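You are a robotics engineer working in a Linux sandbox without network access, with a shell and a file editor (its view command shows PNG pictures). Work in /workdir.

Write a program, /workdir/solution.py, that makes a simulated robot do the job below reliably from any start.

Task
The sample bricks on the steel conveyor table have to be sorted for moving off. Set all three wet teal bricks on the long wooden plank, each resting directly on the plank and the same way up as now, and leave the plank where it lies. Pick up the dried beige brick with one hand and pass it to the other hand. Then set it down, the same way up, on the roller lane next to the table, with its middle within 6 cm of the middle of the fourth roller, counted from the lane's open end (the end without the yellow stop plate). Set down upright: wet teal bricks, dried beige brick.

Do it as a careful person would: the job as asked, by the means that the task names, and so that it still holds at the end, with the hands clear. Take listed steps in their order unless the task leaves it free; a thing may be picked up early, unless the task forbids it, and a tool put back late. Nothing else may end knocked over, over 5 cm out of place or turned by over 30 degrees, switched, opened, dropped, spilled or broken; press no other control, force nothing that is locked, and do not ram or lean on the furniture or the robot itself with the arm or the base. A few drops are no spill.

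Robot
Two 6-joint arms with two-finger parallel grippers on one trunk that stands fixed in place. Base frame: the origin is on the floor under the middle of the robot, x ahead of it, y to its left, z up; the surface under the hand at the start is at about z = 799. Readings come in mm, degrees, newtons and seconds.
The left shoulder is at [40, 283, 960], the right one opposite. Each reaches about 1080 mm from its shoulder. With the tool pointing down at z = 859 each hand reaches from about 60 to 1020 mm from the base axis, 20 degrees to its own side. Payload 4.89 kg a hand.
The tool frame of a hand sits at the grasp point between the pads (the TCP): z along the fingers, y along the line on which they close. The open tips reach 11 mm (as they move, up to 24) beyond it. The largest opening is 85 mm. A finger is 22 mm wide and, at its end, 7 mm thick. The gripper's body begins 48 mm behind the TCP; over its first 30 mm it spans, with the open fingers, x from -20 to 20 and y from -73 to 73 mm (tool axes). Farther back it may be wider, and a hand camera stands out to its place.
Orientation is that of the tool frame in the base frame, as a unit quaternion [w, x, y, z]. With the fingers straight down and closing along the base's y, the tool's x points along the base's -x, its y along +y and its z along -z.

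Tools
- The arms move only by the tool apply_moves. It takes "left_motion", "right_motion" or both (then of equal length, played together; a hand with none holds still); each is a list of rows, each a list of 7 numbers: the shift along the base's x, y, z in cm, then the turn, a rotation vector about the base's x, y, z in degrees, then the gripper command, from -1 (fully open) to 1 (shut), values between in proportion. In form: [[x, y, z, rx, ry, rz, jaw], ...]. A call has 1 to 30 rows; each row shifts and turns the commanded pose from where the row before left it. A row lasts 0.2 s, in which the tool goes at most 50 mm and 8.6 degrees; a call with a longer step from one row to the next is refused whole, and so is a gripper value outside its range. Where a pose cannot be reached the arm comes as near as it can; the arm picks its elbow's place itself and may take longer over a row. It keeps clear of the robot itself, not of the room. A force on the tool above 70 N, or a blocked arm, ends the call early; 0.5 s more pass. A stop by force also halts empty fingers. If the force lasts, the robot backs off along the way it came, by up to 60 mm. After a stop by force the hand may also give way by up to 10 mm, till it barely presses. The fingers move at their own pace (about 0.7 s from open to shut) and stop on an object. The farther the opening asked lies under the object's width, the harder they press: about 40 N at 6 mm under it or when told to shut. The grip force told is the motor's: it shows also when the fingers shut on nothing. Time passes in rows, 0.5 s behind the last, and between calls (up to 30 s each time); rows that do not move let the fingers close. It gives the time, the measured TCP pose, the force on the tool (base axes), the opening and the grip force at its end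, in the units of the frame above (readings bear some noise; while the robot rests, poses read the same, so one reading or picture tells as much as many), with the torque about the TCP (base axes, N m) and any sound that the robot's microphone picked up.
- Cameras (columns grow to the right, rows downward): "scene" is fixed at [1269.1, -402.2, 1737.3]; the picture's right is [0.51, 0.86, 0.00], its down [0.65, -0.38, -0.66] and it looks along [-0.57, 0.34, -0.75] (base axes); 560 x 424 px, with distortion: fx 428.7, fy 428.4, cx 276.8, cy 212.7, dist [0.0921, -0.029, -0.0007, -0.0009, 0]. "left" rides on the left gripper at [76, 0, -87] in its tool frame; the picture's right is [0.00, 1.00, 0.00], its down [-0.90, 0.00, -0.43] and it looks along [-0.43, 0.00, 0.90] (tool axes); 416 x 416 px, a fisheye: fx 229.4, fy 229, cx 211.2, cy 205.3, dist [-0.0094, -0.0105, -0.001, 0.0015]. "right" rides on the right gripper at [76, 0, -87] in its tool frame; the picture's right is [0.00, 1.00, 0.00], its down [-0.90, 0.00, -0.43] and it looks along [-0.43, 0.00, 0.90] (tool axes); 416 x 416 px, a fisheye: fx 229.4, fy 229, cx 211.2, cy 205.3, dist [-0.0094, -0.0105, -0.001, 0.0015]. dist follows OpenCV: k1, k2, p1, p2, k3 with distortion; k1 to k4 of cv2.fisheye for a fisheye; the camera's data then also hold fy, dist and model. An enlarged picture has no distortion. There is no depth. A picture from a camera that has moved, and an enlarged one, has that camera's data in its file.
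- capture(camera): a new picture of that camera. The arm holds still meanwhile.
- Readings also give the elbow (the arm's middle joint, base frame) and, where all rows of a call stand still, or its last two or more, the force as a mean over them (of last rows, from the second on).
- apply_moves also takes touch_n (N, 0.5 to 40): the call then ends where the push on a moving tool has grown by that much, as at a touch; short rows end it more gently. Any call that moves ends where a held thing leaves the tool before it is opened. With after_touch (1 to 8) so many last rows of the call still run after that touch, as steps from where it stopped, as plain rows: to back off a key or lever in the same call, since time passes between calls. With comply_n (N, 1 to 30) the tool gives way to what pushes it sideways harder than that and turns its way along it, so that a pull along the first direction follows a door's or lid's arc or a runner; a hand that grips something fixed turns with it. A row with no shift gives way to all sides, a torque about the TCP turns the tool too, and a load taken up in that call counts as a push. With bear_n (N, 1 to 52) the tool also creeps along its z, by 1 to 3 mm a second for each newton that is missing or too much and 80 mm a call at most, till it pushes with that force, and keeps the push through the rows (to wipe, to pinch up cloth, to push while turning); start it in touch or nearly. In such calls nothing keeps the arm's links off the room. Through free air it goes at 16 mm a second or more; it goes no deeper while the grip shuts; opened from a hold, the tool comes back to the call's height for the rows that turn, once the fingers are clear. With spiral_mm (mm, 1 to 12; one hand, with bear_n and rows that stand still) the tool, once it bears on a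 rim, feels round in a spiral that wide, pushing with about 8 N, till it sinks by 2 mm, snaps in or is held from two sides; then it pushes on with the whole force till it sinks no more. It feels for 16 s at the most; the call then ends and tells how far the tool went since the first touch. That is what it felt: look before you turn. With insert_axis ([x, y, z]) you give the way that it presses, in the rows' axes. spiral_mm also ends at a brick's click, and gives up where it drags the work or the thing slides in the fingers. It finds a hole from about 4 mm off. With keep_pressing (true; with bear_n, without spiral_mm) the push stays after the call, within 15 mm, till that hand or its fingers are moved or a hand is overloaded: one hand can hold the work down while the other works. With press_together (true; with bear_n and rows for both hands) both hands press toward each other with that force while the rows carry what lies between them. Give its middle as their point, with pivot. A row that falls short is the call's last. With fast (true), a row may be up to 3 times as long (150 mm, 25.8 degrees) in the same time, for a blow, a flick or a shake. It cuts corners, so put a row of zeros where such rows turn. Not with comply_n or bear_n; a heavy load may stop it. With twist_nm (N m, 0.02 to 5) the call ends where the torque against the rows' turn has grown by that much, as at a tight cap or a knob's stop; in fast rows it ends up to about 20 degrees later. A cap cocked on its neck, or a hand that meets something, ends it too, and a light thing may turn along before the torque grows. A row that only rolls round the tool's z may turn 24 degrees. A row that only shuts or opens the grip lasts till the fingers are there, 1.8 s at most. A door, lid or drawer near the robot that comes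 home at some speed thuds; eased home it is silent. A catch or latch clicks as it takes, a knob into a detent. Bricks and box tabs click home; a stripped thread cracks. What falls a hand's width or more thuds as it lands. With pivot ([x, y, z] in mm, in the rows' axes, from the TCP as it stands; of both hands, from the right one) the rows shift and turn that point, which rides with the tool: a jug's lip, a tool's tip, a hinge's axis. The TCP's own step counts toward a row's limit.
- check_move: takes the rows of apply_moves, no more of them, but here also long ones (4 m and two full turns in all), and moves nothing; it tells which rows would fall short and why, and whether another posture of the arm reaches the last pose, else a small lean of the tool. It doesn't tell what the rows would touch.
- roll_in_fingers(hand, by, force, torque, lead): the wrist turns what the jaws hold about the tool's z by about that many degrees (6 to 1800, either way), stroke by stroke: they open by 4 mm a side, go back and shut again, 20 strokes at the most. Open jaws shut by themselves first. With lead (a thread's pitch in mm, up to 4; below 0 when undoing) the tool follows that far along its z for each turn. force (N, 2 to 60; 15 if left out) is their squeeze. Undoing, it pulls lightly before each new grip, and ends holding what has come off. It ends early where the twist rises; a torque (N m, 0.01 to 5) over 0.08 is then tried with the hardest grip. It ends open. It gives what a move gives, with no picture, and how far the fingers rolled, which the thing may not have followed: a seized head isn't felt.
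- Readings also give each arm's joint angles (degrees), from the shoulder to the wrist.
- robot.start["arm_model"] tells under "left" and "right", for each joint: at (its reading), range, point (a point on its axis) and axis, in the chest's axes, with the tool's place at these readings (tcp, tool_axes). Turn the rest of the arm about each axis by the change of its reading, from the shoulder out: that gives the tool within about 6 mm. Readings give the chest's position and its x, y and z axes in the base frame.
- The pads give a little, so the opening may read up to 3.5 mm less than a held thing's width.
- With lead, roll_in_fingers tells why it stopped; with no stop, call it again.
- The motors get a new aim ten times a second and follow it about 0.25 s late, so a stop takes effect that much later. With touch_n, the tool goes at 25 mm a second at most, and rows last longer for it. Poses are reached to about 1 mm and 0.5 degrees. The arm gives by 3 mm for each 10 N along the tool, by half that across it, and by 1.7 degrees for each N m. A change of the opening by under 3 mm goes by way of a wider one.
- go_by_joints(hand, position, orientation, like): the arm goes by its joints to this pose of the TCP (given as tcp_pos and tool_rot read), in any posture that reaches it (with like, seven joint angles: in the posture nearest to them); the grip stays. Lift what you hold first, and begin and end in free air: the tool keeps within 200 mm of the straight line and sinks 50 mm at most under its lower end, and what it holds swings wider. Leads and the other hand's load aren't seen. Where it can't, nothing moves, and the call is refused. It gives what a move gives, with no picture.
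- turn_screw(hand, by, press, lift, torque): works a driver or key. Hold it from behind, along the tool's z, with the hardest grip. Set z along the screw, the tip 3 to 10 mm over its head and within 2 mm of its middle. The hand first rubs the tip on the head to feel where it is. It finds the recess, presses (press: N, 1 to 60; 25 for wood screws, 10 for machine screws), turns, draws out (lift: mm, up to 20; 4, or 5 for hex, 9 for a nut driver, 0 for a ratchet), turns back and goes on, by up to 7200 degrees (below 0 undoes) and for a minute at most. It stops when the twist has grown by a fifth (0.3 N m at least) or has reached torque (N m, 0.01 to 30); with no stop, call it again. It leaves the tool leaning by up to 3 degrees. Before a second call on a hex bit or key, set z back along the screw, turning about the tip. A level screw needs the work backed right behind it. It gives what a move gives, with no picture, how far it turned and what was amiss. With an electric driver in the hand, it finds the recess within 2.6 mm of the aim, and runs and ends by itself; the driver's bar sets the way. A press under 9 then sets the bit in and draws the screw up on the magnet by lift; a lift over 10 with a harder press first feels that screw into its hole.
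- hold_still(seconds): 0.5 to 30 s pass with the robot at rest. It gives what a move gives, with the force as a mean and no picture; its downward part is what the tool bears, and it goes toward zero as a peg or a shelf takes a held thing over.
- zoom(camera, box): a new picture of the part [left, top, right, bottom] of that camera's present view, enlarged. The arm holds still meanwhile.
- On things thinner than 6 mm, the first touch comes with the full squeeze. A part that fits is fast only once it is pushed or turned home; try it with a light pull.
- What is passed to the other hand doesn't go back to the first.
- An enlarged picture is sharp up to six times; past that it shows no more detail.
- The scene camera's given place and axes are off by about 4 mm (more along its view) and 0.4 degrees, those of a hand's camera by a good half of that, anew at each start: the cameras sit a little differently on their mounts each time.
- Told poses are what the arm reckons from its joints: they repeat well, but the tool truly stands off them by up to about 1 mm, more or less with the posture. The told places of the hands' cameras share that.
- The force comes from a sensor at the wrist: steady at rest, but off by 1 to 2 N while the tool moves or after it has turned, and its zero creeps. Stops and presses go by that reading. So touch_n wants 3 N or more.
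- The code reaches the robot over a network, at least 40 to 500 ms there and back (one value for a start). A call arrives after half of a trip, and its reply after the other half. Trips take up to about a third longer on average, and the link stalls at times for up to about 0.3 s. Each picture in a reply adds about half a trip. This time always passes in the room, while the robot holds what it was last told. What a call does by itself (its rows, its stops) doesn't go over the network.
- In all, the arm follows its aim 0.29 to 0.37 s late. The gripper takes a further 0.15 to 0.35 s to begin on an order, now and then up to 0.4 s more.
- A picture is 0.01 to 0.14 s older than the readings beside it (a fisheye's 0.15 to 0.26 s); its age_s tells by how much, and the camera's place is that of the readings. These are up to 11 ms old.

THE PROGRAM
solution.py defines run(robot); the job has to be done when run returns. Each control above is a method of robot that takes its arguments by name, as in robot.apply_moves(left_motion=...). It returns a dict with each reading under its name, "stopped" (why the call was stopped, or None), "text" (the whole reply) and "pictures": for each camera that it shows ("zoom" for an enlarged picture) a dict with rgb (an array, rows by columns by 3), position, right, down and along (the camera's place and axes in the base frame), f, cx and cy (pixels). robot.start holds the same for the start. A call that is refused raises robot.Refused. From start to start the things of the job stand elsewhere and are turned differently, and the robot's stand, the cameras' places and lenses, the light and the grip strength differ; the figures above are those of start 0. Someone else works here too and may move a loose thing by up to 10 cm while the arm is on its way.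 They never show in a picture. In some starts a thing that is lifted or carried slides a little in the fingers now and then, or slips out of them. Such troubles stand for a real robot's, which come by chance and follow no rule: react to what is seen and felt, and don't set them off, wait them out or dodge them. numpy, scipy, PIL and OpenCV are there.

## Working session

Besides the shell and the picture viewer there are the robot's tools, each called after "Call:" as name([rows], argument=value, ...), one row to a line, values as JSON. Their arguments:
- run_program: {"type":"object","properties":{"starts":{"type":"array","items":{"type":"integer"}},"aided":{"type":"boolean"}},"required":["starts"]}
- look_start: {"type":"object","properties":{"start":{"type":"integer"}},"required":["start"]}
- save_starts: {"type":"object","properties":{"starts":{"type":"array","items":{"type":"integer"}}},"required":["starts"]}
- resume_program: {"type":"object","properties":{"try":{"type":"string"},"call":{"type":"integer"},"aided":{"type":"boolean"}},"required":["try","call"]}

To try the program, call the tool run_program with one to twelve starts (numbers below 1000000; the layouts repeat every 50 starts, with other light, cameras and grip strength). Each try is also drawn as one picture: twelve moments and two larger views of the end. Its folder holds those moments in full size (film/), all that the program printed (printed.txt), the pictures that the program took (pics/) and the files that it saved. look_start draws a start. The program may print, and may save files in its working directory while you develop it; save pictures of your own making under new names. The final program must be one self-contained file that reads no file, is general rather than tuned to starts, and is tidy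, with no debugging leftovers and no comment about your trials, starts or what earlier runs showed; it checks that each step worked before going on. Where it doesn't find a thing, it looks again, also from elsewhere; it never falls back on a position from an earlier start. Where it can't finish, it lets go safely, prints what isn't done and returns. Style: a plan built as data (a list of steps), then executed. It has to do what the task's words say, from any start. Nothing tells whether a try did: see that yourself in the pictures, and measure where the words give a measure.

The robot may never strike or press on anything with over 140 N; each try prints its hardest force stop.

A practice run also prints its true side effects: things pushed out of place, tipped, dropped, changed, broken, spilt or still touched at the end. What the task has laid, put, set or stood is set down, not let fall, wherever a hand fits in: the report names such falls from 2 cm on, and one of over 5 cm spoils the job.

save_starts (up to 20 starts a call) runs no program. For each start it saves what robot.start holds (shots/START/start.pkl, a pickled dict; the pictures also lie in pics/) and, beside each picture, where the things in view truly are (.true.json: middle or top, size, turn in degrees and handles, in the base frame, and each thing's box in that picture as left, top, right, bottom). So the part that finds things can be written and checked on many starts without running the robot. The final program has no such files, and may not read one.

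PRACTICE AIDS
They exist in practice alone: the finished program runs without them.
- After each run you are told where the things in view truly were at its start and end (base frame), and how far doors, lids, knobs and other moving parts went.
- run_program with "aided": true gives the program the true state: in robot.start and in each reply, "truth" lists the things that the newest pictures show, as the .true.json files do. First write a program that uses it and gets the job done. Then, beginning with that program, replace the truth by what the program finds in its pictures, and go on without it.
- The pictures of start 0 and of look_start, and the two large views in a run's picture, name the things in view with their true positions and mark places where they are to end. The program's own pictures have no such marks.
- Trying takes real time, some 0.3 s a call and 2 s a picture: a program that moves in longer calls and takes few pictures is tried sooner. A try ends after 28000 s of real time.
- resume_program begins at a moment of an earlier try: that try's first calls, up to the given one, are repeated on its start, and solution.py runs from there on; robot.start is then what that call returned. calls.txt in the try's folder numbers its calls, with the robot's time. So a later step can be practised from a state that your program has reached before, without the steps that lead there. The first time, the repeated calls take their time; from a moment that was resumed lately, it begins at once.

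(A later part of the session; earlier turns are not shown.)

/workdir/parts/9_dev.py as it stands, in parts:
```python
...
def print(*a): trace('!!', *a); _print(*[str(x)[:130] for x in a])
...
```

View /workdir/runs/039_start42/film.png

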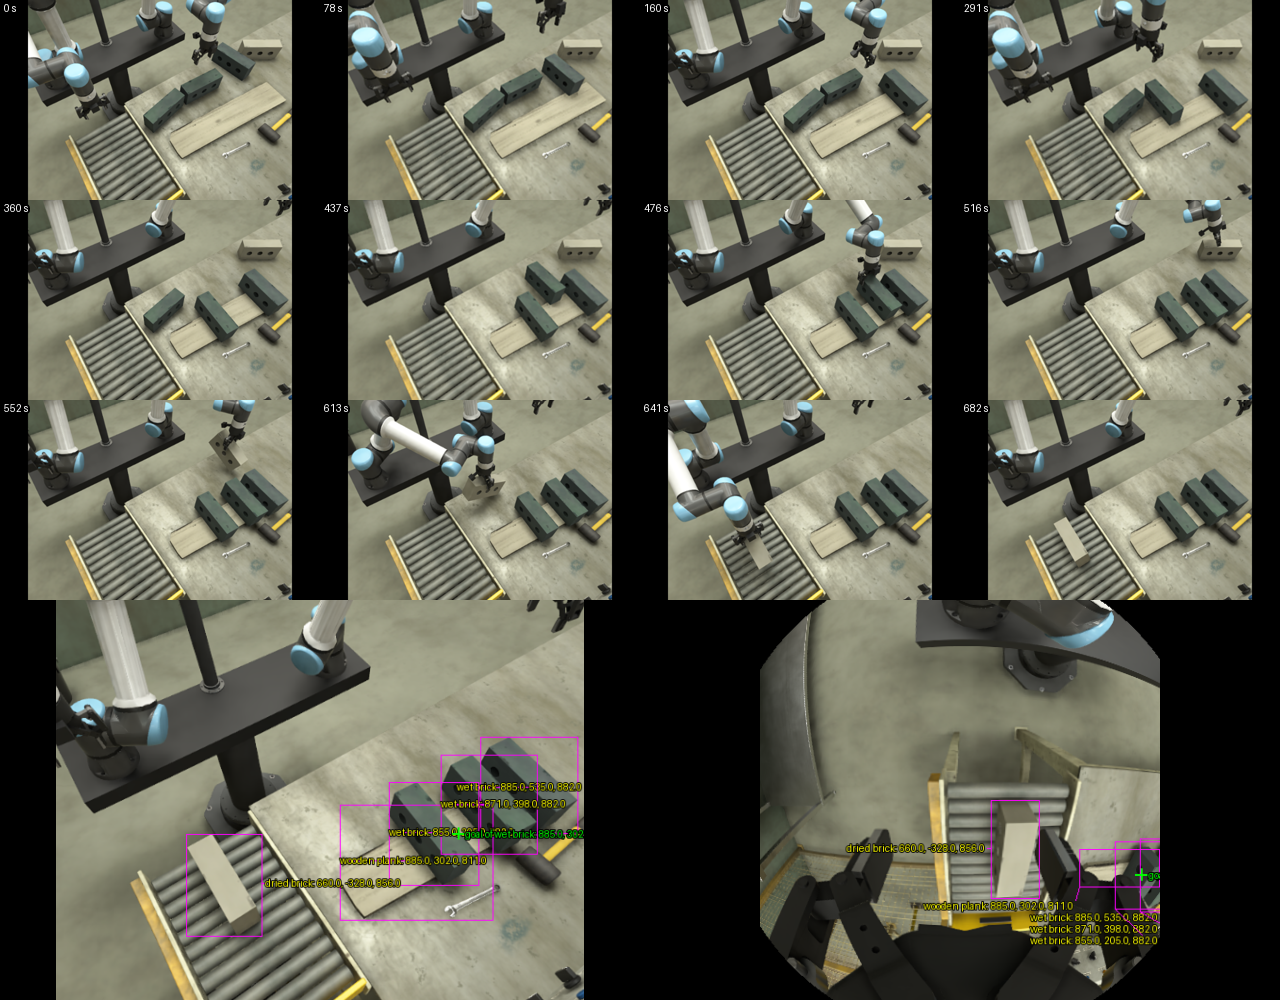

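Call:
run_program(starts=[43,44,45,46,47,48,49], aided=false)

```text
start 43: the program ran to its end; ended at 600 s after 338 calls; force stops 0; side effects: none; picture: runs/040_start43/film.png
truly, at the start (base frame, mm): wet brick middle [490.0, 409.0, 860.0], turned 1.0 degrees; wooden plank middle [723.0, 507.0, 811.0], turned 0.0 degrees; wet brick middle [498.0, -26.0, 860.0], turned -16.0 degrees; wet brick middle [519.0, 196.0, 860.0], turned -102.0 degrees; dried brick middle [515.0, 737.0, 856.0], turned -111.0 degrees; roller lane top [520.0, -280.0, 800.0], turned -90.0 degrees; rubber mallet middle [915.0, 470.0, 829.0], turned -86.0 degrees; fourth lane roller middle [557.0, -280.0, 780.0], turned to 0.0 degrees (shut 0.0, open 360.0); third lane roller middle [513.0, -280.0, 780.0], turned to 0.0 degrees (shut 0.0, open 360.0); fifth lane roller middle [601.0, -280.0, 780.0], turned to 0.0 degrees (shut 0.0, open 360.0); second lane roller middle [469.0, -280.0, 780.0], turned to 0.0 degrees (shut 0.0, open 360.0); sixth lane roller middle [645.0, -280.0, 780.0], turned to 0.0 degrees (shut 0.0, open 360.0); first lane roller middle [425.0, -280.0, 780.0], turned to 0.0 degrees (shut 0.0, open 360.0); seventh lane roller middle [689.0, -280.0, 780.0], turned to 0.0 degrees (shut 0.0, open 360.0); eighth lane roller middle [733.0, -280.0, 780.0], turned to 0.0 degrees (shut 0.0, open 360.0)
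truly, at the end (base frame, mm): wet brick middle [704.0, 480.0, 882.0], turned -1.0 degrees; wooden plank middle [724.0, 507.0, 811.0], turned 0.0 degrees; wet brick middle [702.0, 209.0, 882.0], turned -1.0 degrees; wet brick middle [705.0, 343.0, 882.0], turned -1.0 degrees; dried brick middle [561.0, -277.0, 856.0], turned 0.0 degrees; roller lane top [520.0, -280.0, 800.0], turned -90.0 degrees
truly, parts that move: fourth lane roller turns from 0 (shut) to 360 (open) degrees: 0 at the start, 0 to 0 on the way, 0 at the end; third lane roller turns from 0 (shut) to 360 (open) degrees: 0 at the start, 0 to 0 on the way, 0 at the end; fifth lane roller turns from 0 (shut) to 360 (open) degrees: 0 at the start, 0 to 0 on the way, 0 at the end; second lane roller turns from 0 (shut) to 360 (open) degrees: 0 at the start, 0 to 0 on the way, 0 at the end; sixth lane roller turns from 0 (shut) to 360 (open) degrees: 0 at the start, 0 to 0 on the way, 0 at the end; first lane roller turns from 0 (shut) to 360 (open) degrees: 0 at the start, 0 to 0 on the way, 0 at the end; seventh lane roller turns from 0 (shut) to 360 (open) degrees: 0 at the start, 0 to 0 on the way, 0 at the end; eighth lane roller turns from 0 (shut) to 360 (open) degrees: 0 at the start, 0 to 0 on the way, 0 at the end

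start 44: the program ran to its end; ended at 685 s after 332 calls; force stops 0; side effects: none; picture: runs/040_start44/film.png
truly, at the start (base frame, mm): wet brick middle [569.0, 411.0, 860.0], turned -18.0 degrees; wooden plank middle [825.0, 391.0, 811.0], turned 179.0 degrees; wet brick middle [571.0, -29.0, 860.0], turned 40.0 degrees; wet brick middle [567.0, 246.0, 860.0], turned -177.0 degrees; dried brick middle [663.0, 803.0, 856.0], turned 80.0 degrees; roller lane top [570.0, -330.0, 800.0], turned -90.0 degrees; second lane roller middle [519.0, -330.0, 780.0], turned to 0.0 degrees (shut 0.0, open 360.0); first lane roller middle [475.0, -330.0, 780.0], turned to 0.0 degrees (shut 0.0, open 360.0); third lane roller middle [563.0, -330.0, 780.0], turned to 0.0 degrees (shut 0.0, open 360.0); fourth lane roller middle [607.0, -330.0, 780.0], turned to 0.0 degrees (shut 0.0, open 360.0); fifth lane roller middle [651.0, -330.0, 780.0], turned to 0.0 degrees (shut 0.0, open 360.0); sixth lane roller middle [695.0, -330.0, 780.0], turned to 0.0 degrees (shut 0.0, open 360.0); seventh lane roller middle [739.0, -330.0, 780.0], turned to 0.0 degrees (shut 0.0, open 360.0); eighth lane roller middle [783.0, -330.0, 780.0], turned to 0.0 degrees (shut 0.0, open 360.0); ninth lane roller middle [827.0, -330.0, 780.0], turned to 0.0 degrees (shut 0.0, open 360.0)
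truly, at the end (base frame, mm): wet brick middle [804.0, 444.0, 882.0], turned 0.0 degrees; wooden plank middle [827.0, 391.0, 811.0], turned 179.0 degrees; wet brick middle [797.0, 91.0, 882.0], turned -1.0 degrees; wet brick middle [801.0, 234.0, 882.0], turned 179.0 degrees; dried brick middle [601.0, -324.0, 856.0], turned -180.0 degrees; first lane roller middle [475.0, -330.0, 780.0], turned to 0.0 degrees (shut 0.0, open 360.0)
truly, parts that move: second lane roller turns from 0 (shut) to 360 (open) degrees: 0 at the start, 0 to 0 on the way, 0 at the end; first lane roller turns from 0 (shut) to 360 (open) degrees: 0 at the start, 0 to 0 on the way, 0 at the end; third lane roller turns from 0 (shut) to 360 (open) degrees: 0 at the start, 0 to 0 on the way, 0 at the end; fourth lane roller turns from 0 (shut) to 360 (open) degrees: 0 at the start, 0 to 0 on the way, 0 at the end; fifth lane roller turns from 0 (shut) to 360 (open) degrees: 0 at the start, 0 to 0 on the way, 0 at the end; sixth lane roller turns from 0 (shut) to 360 (open) degrees: 0 at the start, 0 to 0 on the way, 0 at the end; seventh lane roller turns from 0 (shut) to 360 (open) degrees: 0 at the start, 0 to 0 on the way, 0 at the end; eighth lane roller turns from 0 (shut) to 360 (open) degrees: 0 at the start, 0 to 0 on the way, 0 at the end

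start 45: the program ran to its end; ended at 678 s after 347 calls; force stops 0; side effects: none; picture: runs/040_start45/film.png
truly, at the start (base frame, mm): wet brick middle [634.0, 219.0, 860.0], turned -20.0 degrees; wooden plank middle [890.0, 250.0, 811.0], turned 0.0 degrees; wet brick middle [655.0, -119.0, 860.0], turned -164.0 degrees; wet brick middle [556.0, 74.0, 860.0], turned 179.0 degrees; dried brick middle [591.0, 453.0, 856.0], turned 22.0 degrees; roller lane top [570.0, -380.0, 800.0], turned -90.0 degrees; fifth lane roller middle [651.0, -380.0, 780.0], turned to 0.0 degrees (shut 0.0, open 360.0); fourth lane roller middle [607.0, -380.0, 780.0], turned to 0.0 degrees (shut 0.0, open 360.0); sixth lane roller middle [695.0, -380.0, 780.0], turned to 0.0 degrees (shut 0.0, open 360.0); third lane roller middle [563.0, -380.0, 780.0], turned to 0.0 degrees (shut 0.0, open 360.0); seventh lane roller middle [739.0, -380.0, 780.0], turned to 0.0 degrees (shut 0.0, open 360.0); second lane roller middle [519.0, -380.0, 780.0], turned to 0.0 degrees (shut 0.0, open 360.0); eighth lane roller middle [783.0, -380.0, 780.0], turned to 0.0 degrees (shut 0.0, open 360.0); first lane roller middle [475.0, -380.0, 780.0], turned to 0.0 degrees (shut 0.0, open 360.0); ninth lane roller middle [827.0, -380.0, 780.0], turned to 0.0 degrees (shut 0.0, open 360.0); tenth lane roller middle [871.0, -380.0, 780.0], turned to 0.0 degrees (shut 0.0, open 360.0)
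truly, at the end (base frame, mm): wet brick middle [873.0, 262.0, 882.0], turned 0.0 degrees; wooden plank middle [892.0, 250.0, 811.0], turned 0.0 degrees; wet brick middle [871.0, -53.0, 882.0], turned 179.0 degrees; wet brick middle [872.0, 72.0, 882.0], turned 179.0 degrees; dried brick middle [605.0, -373.0, 856.0], turned 1.0 degrees; first lane roller middle [475.0, -380.0, 780.0], turned to -0.0 degrees (shut 0.0, open 360.0); second lane roller middle [519.0, -380.0, 780.0], turned to -0.0 degrees (shut 0.0, open 360.0)
truly, parts that move: fifth lane roller turns from 0 (shut) to 360 (open) degrees: 0 at the start, 0 to 0 on the way, -0 at the end; fourth lane roller turns from 0 (shut) to 360 (open) degrees: 0 at the start, 0 to 0 on the way, -0 at the end; sixth lane roller turns from 0 (shut) to 360 (open) degrees: 0 at the start, 0 to 0 on the way, -0 at the end; third lane roller turns from 0 (shut) to 360 (open) degrees: 0 at the start, 0 to 0 on the way, -0 at the end; seventh lane roller turns from 0 (shut) to 360 (open) degrees: 0 at the start, 0 to 0 on the way, -0 at the end; second lane roller turns from 0 (shut) to 360 (open) degrees: 0 at the start, 0 to 0 on the way, -0 at the end; eighth lane roller turns from 0 (shut) to 360 (open) degrees: 0 at the start, 0 to 0 on the way, -0 at the end; first lane roller turns from 0 (shut) to 360 (open) degrees: 0 at the start, 0 to 0 on the way, -0 at the end
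While trying to pick up the dried brick: stopped in row 23 (left hand): the held thing left the tool; the commanded pose is now the measured one
While trying to pick up the dried brick: stopped in row 24 (left hand): the held thing left the tool; the commanded pose is now the measured one

start 46: the program ran to its end; ended at 536 s after 303 calls; force stops 1, the hardest at 70 N; side effects: none; picture: runs/040_start46/film.png
truly, at the start (base frame, mm): wet brick middle [552.0, 246.0, 860.0], turned -177.0 degrees; wooden plank middle [830.0, 267.0, 811.0], turned 0.0 degrees; wet brick middle [578.0, -65.0, 860.0], turned -180.0 degrees; wet brick middle [570.0, 137.0, 860.0], turned 0.0 degrees; dried brick middle [593.0, 580.0, 856.0], turned -7.0 degrees; roller lane top [570.0, -280.0, 800.0], turned -90.0 degrees; sixth lane roller middle [695.0, -280.0, 780.0], turned to 0.0 degrees (shut 0.0, open 360.0); fifth lane roller middle [651.0, -280.0, 780.0], turned to 0.0 degrees (shut 0.0, open 360.0); seventh lane roller middle [739.0, -280.0, 780.0], turned to 0.0 degrees (shut 0.0, open 360.0); fourth lane roller middle [607.0, -280.0, 780.0], turned to 0.0 degrees (shut 0.0, open 360.0); eighth lane roller middle [783.0, -280.0, 780.0], turned to 0.0 degrees (shut 0.0, open 360.0); third lane roller middle [563.0, -280.0, 780.0], turned to 0.0 degrees (shut 0.0, open 360.0); ninth lane roller middle [827.0, -280.0, 780.0], turned to 0.0 degrees (shut 0.0, open 360.0); second lane roller middle [519.0, -280.0, 780.0], turned to 0.0 degrees (shut 0.0, open 360.0); tenth lane roller middle [871.0, -280.0, 780.0], turned to 0.0 degrees (shut 0.0, open 360.0); first lane roller middle [475.0, -280.0, 780.0], turned to 0.0 degrees (shut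 0.0, open 360.0)
truly, at the end (base frame, mm): wet brick middle [813.0, 266.0, 882.0], turned 179.0 degrees; wooden plank middle [831.0, 267.0, 811.0], turned 0.0 degrees; wet brick middle [811.0, -29.0, 882.0], turned -180.0 degrees; wet brick middle [810.0, 132.0, 882.0], turned -1.0 degrees; dried brick middle [601.0, -277.0, 856.0], turned -180.0 degrees
truly, parts that move: sixth lane roller turns from 0 (shut) to 360 (open) degrees: 0 at the start, 0 to 0 on the way, 0 at the end; fifth lane roller turns from 0 (shut) to 360 (open) degrees: 0 at the start, 0 to 0 on the way, 0 at the end; seventh lane roller turns from 0 (shut) to 360 (open) degrees: 0 at the start, 0 to 0 on the way, 0 at the end; fourth lane roller turns from 0 (shut) to 360 (open) degrees: 0 at the start, 0 to 0 on the way, 0 at the end; eighth lane roller turns from 0 (shut) to 360 (open) degrees: 0 at the start, 0 to 0 on the way, 0 at the end; third lane roller turns from 0 (shut) to 360 (open) degrees: 0 at the start, 0 to 0 on the way, 0 at the end; ninth lane roller turns from 0 (shut) to 360 (open) degrees: 0 at the start, 0 to 0 on the way, 0 at the end; second lane roller turns from 0 (shut) to 360 (open) degrees: 0 at the start, 0 to 0 on the way, 0 at the end

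start 47: the program ran to its end; ended at 610 s after 361 calls; force stops 1, the hardest at 70 N; side effects: none; picture: runs/040_start47/film.png
truly, at the start (base frame, mm): wet brick middle [606.0, 428.0, 860.0], turned 75.0 degrees; wooden plank middle [966.0, 300.0, 811.0], turned 0.0 degrees; wet brick middle [622.0, 4.0, 860.0], turned -156.0 degrees; wet brick middle [706.0, 170.0, 860.0], turned 0.0 degrees; dried brick middle [616.0, 629.0, 856.0], turned 173.0 degrees; roller lane top [620.0, -330.0, 800.0], turned -90.0 degrees; first lane roller middle [525.0, -330.0, 780.0], turned to 0.0 degrees (shut 0.0, open 360.0); second lane roller middle [569.0, -330.0, 780.0], turned to 0.0 degrees (shut 0.0, open 360.0); third lane roller middle [613.0, -330.0, 780.0], turned to 0.0 degrees (shut 0.0, open 360.0); fourth lane roller middle [657.0, -330.0, 780.0], turned to 0.0 degrees (shut 0.0, open 360.0); fifth lane roller middle [701.0, -330.0, 780.0], turned to 0.0 degrees (shut 0.0, open 360.0); sixth lane roller middle [745.0, -330.0, 780.0], turned to 0.0 degrees (shut 0.0, open 360.0); seventh lane roller middle [789.0, -330.0, 780.0], turned to 0.0 degrees (shut 0.0, open 360.0)
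truly, at the end (base frame, mm): wet brick middle [948.0, 304.0, 882.0], turned 0.0 degrees; wooden plank middle [967.0, 300.0, 811.0], turned 0.0 degrees; wet brick middle [946.0, 3.0, 882.0], turned 180.0 degrees; wet brick middle [947.0, 165.0, 882.0], turned -1.0 degrees; dried brick middle [646.0, -332.0, 856.0], turned 0.0 degrees
truly, parts that move: first lane roller turns from 0 (shut) to 360 (open) degrees: 0 at the start, 0 to 0 on the way, 0 at the end; second lane roller turns from 0 (shut) to 360 (open) degrees: 0 at the start, 0 to 0 on the way, 0 at the end; third lane roller turns from 0 (shut) to 360 (open) degrees: 0 at the start, 0 to 0 on the way, 0 at the end; fourth lane roller turns from 0 (shut) to 360 (open) degrees: 0 at the start, 0 to 0 on the way, 0 at the end; fifth lane roller turns from 0 (shut) to 360 (open) degrees: 0 at the start, 0 to 0 on the way, 0 at the end; sixth lane roller turns from 0 (shut) to 360 (open) degrees: 0 at the start, 0 to 0 on the way, 0 at the end; seventh lane roller turns from 0 (shut) to 360 (open) degrees: 0 at the start, 0 to 0 on the way, 0 at the end; speed dial turns from -60 (shut) to 60 (open) degrees: 0 at the start, 0 to 0 on the way, 0 at the end
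While trying to push the first wet brick onto the plank: the brick has slid to the finger tips and needs a new grip
While trying to pass the dried brick to the other hand: the brick no longer hangs in the hand

start 48: the program ran to its end; ended at 511 s after 327 calls; force stops 0; side effects: none; picture: runs/040_start48/film.png
truly, at the start (base frame, mm): wet brick middle [572.0, 462.0, 860.0], turned 11.0 degrees; wooden plank middle [830.0, 250.0, 811.0], turned 0.0 degrees; wet brick middle [601.0, -97.0, 860.0], turned 6.0 degrees; wet brick middle [590.0, 79.0, 860.0], turned -6.0 degrees; dried brick middle [548.0, 619.0, 856.0], turned -24.0 degrees; roller lane top [570.0, -330.0, 800.0], turned -90.0 degrees; third lane roller middle [563.0, -330.0, 780.0], turned to 0.0 degrees (shut 0.0, open 360.0); second lane roller middle [519.0, -330.0, 780.0], turned to 0.0 degrees (shut 0.0, open 360.0); fourth lane roller middle [607.0, -330.0, 780.0], turned to 0.0 degrees (shut 0.0, open 360.0); first lane roller middle [475.0, -330.0, 780.0], turned to 0.0 degrees (shut 0.0, open 360.0); fifth lane roller middle [651.0, -330.0, 780.0], turned to 0.0 degrees (shut 0.0, open 360.0); sixth lane roller middle [695.0, -330.0, 780.0], turned to 0.0 degrees (shut 0.0, open 360.0); seventh lane roller middle [739.0, -330.0, 780.0], turned to 0.0 degrees (shut 0.0, open 360.0); eighth lane roller middle [783.0, -330.0, 780.0], turned to 0.0 degrees (shut 0.0, open 360.0)
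truly, at the end (base frame, mm): wet brick middle [812.0, 438.0, 882.0], turned 0.0 degrees; wooden plank middle [831.0, 250.0, 811.0], turned 0.0 degrees; wet brick middle [812.0, -44.0, 882.0], turned -1.0 degrees; wet brick middle [812.0, 159.0, 882.0], turned -1.0 degrees; dried brick middle [613.0, -328.0, 856.0], turned 180.0 degrees; first lane roller middle [475.0, -330.0, 780.0], turned to 0.3 degrees (shut 0.0, open 360.0)
truly, parts that move: third lane roller turns from 0 (shut) to 360 (open) degrees: 0 at the start, 0 to 0.3 on the way, 0.3 at the end; second lane roller turns from 0 (shut) to 360 (open) degrees: 0 at the start, 0 to 0.3 on the way, 0.3 at the end; fourth lane roller turns from 0 (shut) to 360 (open) degrees: 0 at the start, 0 to 0.3 on the way, 0.3 at the end; first lane roller turns from 0 (shut) to 360 (open) degrees: 0 at the start, 0 to 0.3 on the way, 0.3 at the end; fifth lane roller turns from 0 (shut) to 360 (open) degrees: 0 at the start, 0 to 0.3 on the way, 0.3 at the end; sixth lane roller turns from 0 (shut) to 360 (open) degrees: 0 at the start, 0 to 0.3 on the way, 0.3 at the end; seventh lane roller turns from 0 (shut) to 360 (open) degrees: 0 at the start, 0 to 0.3 on the way, 0.3 at the end; eighth lane roller turns from 0 (shut) to 360 (open) degrees: 0 at the start, 0 to 0.3 on the way, 0.3 at the end

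start 49: the program ran to its end; ended at 489 s after 297 calls; force stops 0; side effects: none; picture: runs/040_start49/film.png
truly, at the start (base frame, mm): wet brick middle [606.0, 269.0, 860.0], turned -173.0 degrees; wooden plank middle [918.0, 250.0, 811.0], turned 0.0 degrees; wet brick middle [695.0, -67.0, 860.0], turned -50.0 degrees; wet brick middle [651.0, 162.0, 860.0], turned 2.0 degrees; dried brick middle [616.0, 531.0, 856.0], turned 61.0 degrees; roller lane top [570.0, -380.0, 800.0], turned -90.0 degrees; fourth lane roller middle [607.0, -380.0, 780.0], turned to 0.0 degrees (shut 0.0, open 360.0); fifth lane roller middle [651.0, -380.0, 780.0], turned to 0.0 degrees (shut 0.0, open 360.0); third lane roller middle [563.0, -380.0, 780.0], turned to 0.0 degrees (shut 0.0, open 360.0); sixth lane roller middle [695.0, -380.0, 780.0], turned to 0.0 degrees (shut 0.0, open 360.0); second lane roller middle [519.0, -380.0, 780.0], turned to 0.0 degrees (shut 0.0, open 360.0); seventh lane roller middle [739.0, -380.0, 780.0], turned to 0.0 degrees (shut 0.0, open 360.0); first lane roller middle [475.0, -380.0, 780.0], turned to 0.0 degrees (shut 0.0, open 360.0); eighth lane roller middle [783.0, -380.0, 780.0], turned to 0.0 degrees (shut 0.0, open 360.0); ninth lane roller middle [827.0, -380.0, 780.0], turned to 0.0 degrees (shut 0.0, open 360.0); tenth lane roller middle [871.0, -380.0, 780.0], turned to 0.0 degrees (shut 0.0, open 360.0)
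truly, at the end (base frame, mm): wet brick middle [901.0, 288.0, 882.0], turned -180.0 degrees; wooden plank middle [919.0, 250.0, 811.0], turned 0.0 degrees; wet brick middle [899.0, 27.0, 882.0], turned -1.0 degrees; wet brick middle [901.0, 158.0, 882.0], turned -1.0 degrees; dried brick middle [613.0, -384.0, 856.0], turned 0.0 degrees; first lane roller middle [475.0, -380.0, 780.0], turned to 0.0 degrees (shut 0.0, open 360.0); second lane roller middle [519.0, -380.0, 780.0], turned to 0.0 degrees (shut 0.0, open 360.0)
truly, parts that move: fourth lane roller turns from 0 (shut) to 360 (open) degrees: 0 at the start, 0 to 0 on the way, 0 at the end; fifth lane roller turns from 0 (shut) to 360 (open) degrees: 0 at the start, 0 to 0 on the way, 0 at the end; third lane roller turns from 0 (shut) to 360 (open) degrees: 0 at the start, 0 to 0 on the way, 0 at the end; sixth lane roller turns from 0 (shut) to 360 (open) degrees: 0 at the start, 0 to 0 on the way, 0 at the end; second lane roller turns from 0 (shut) to 360 (open) degrees: 0 at the start, 0 to 0 on the way, 0 at the end; seventh lane roller turns from 0 (shut) to 360 (open) degrees: 0 at the start, 0 to 0 on the way, 0 at the end; first lane roller turns from 0 (shut) to 360 (open) degrees: 0 at the start, 0 to 0 on the way, 0 at the end; eighth lane roller turns from 0 (shut) to 360 (open) degrees: 0 at the start, 0 to 0 on the way, 0 at the end
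```

```bash
cd /workdir; cmp solution.py dev/final_v3.py && cmp solution.py runs/040_start49/solution.py && echo same; python3 - <<'P'
import glob, os
from PIL import Image, ImageDraw
rows=[]
for s in (45,47):
    d=f'runs/040_start{s}'
    fs=sorted(glob.glob(d+'/pics/*_scene.png'))[-20:]
    W=Image.new('RGB',(336*5,254*4))
    for i,f in enumerate(fs):
        im=Image.open(f).convert('RGB').resize((336,254)); ImageDraw.Draw(im).text((4,4),os.path.basename(f)[:3],fill=(255,255,0)); W.paste(im,(336*(i%5),254*(i//5)))
    W.save(f'dev/end{s}.png')
P
```

```text
same
```

View /workdir/dev/end45.png

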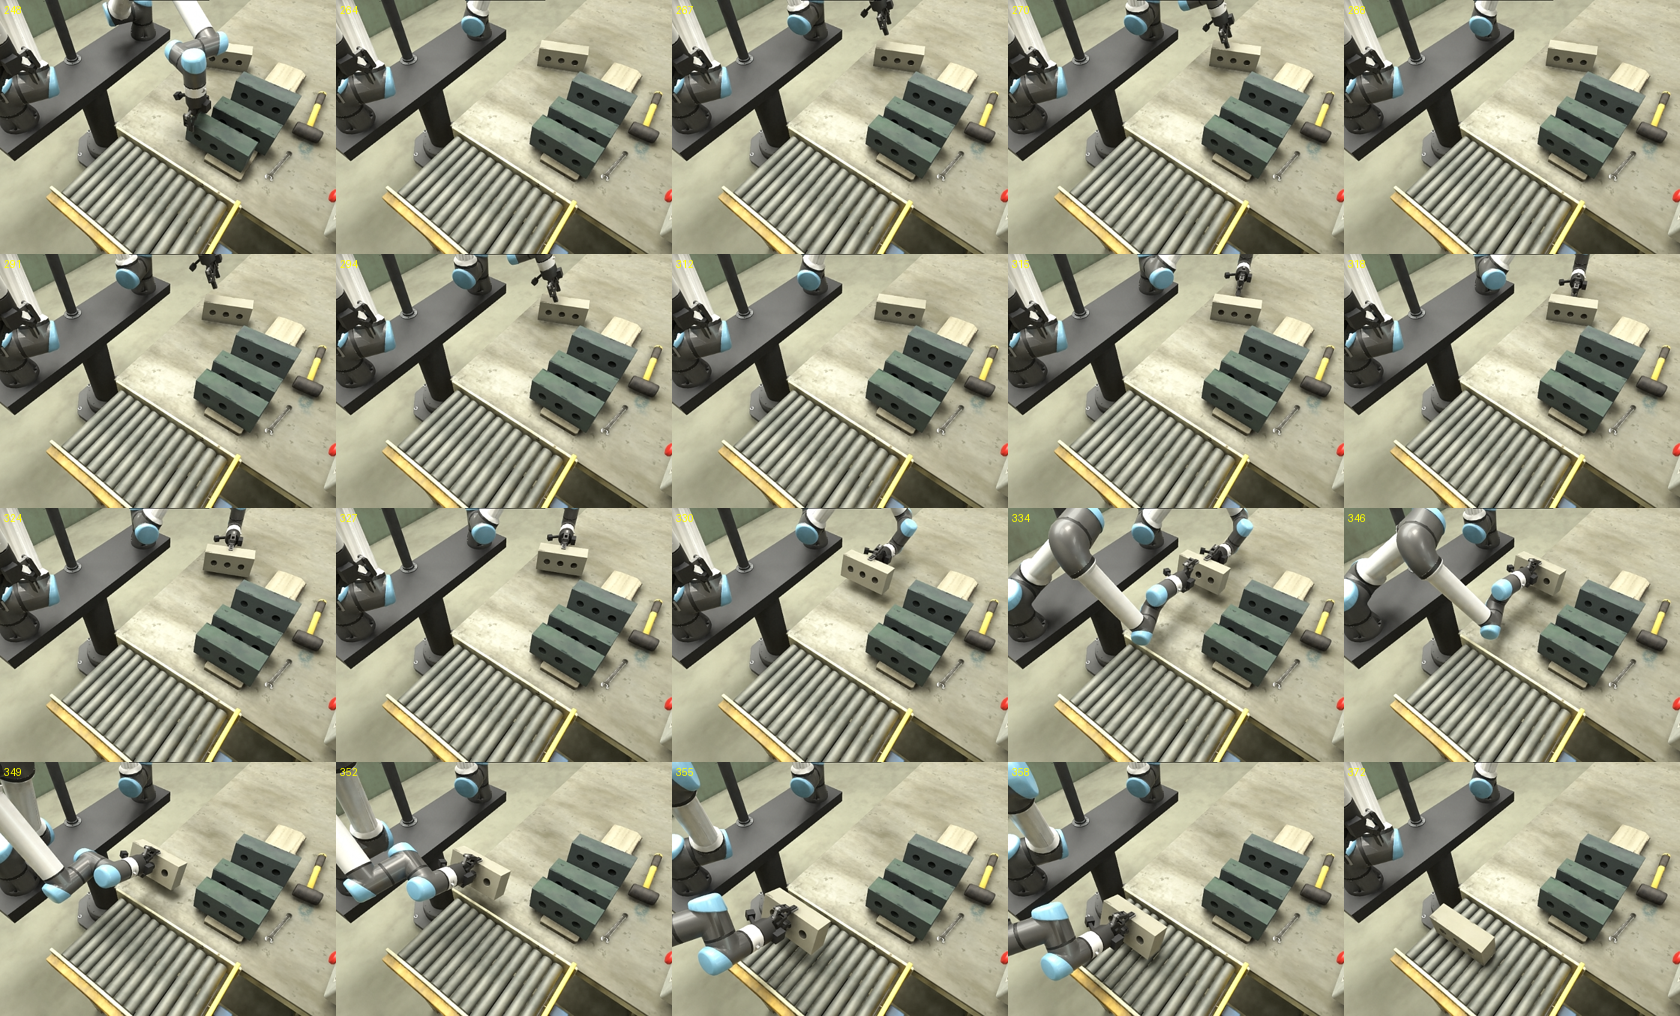

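View /workdir/dev/end47.png

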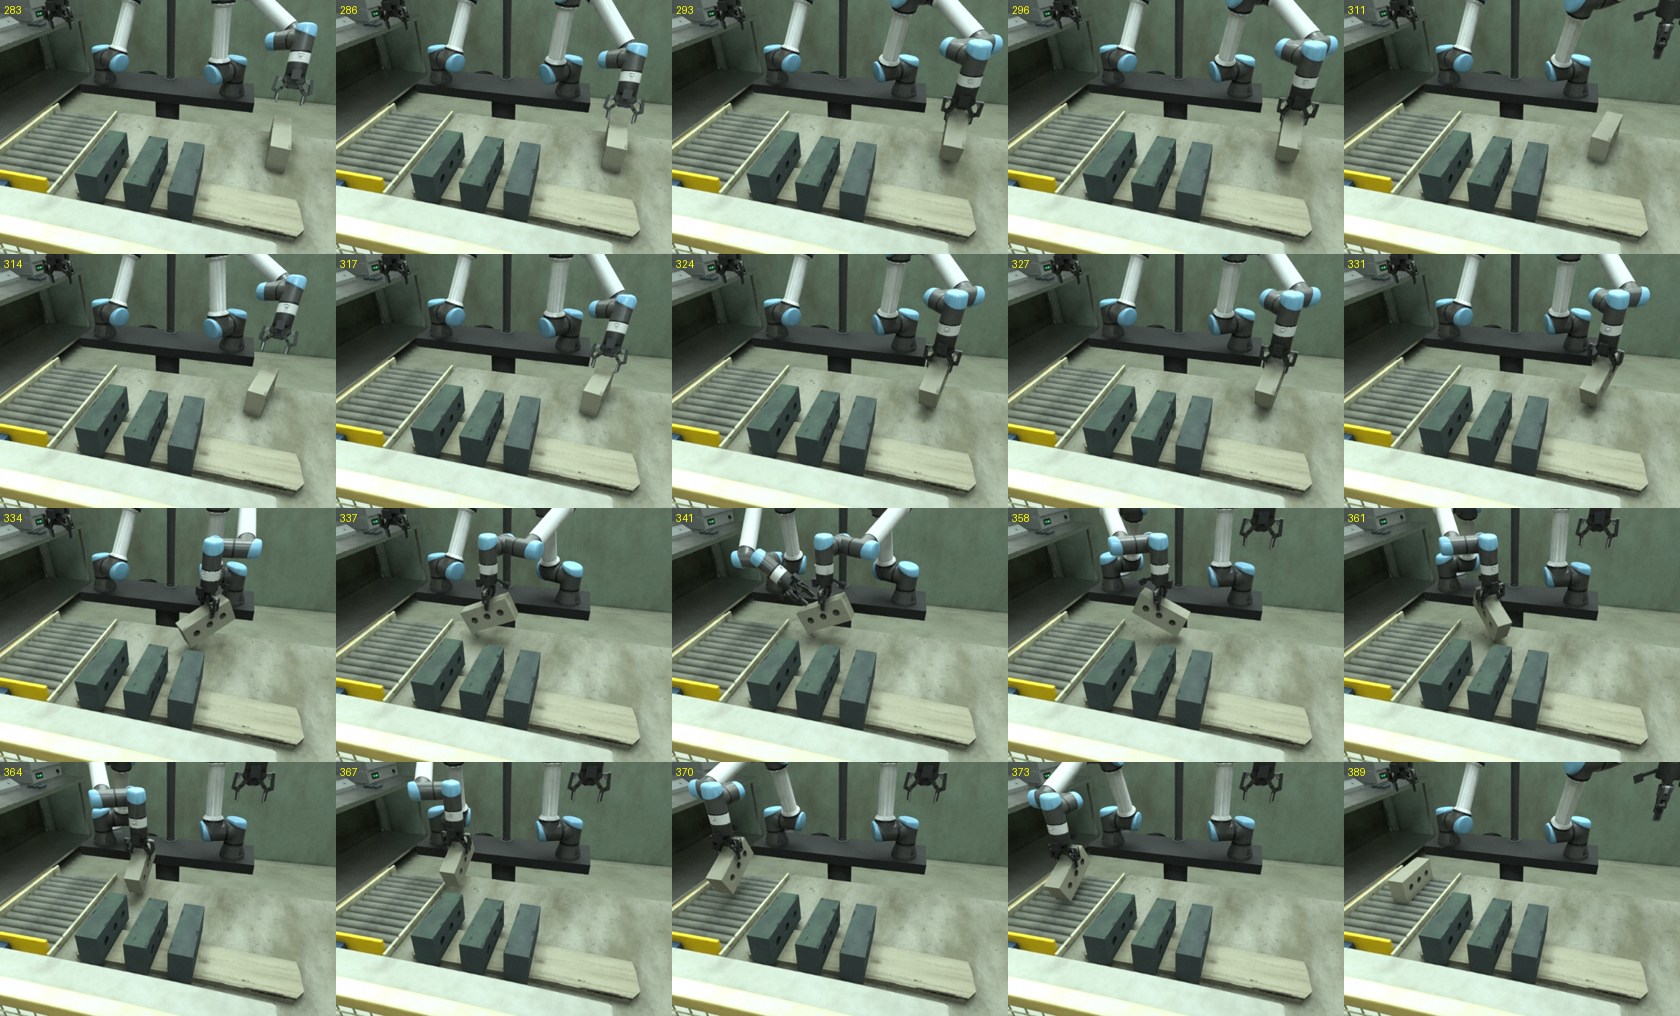

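```bash
cd /workdir; grep -n -i -E "dbg|debug|trial|truth|pickle|open\(|FORCE_HOOK|development" solution.py; awk 'length>120{print "long line", FNR}' solution.py; grep -n -E "^(import|from) " solution.py; grep -n "print(" solution.py; python3 -B -c "import solution; print(callable(solution.run))"; cmp solution.py runs/040_start49/solution.py && echo "same as tested"
```

```text
7:import itertools
8:import math
9:from collections import Counter, namedtuple
10:from contextlib import suppress
12:import cv2
13:import numpy as np
14:from scipy.sparse import coo_matrix
15:from scipy.sparse.csgraph import dijkstra
16:from scipy.spatial.transform import Rotation
147:    def footprint(self):
1449:            print(f"While trying to {to_do[0].what}: {trouble}")
1455:    print("Not done:", "; ".join(step.what for step in to_do))
True
same as tested
```

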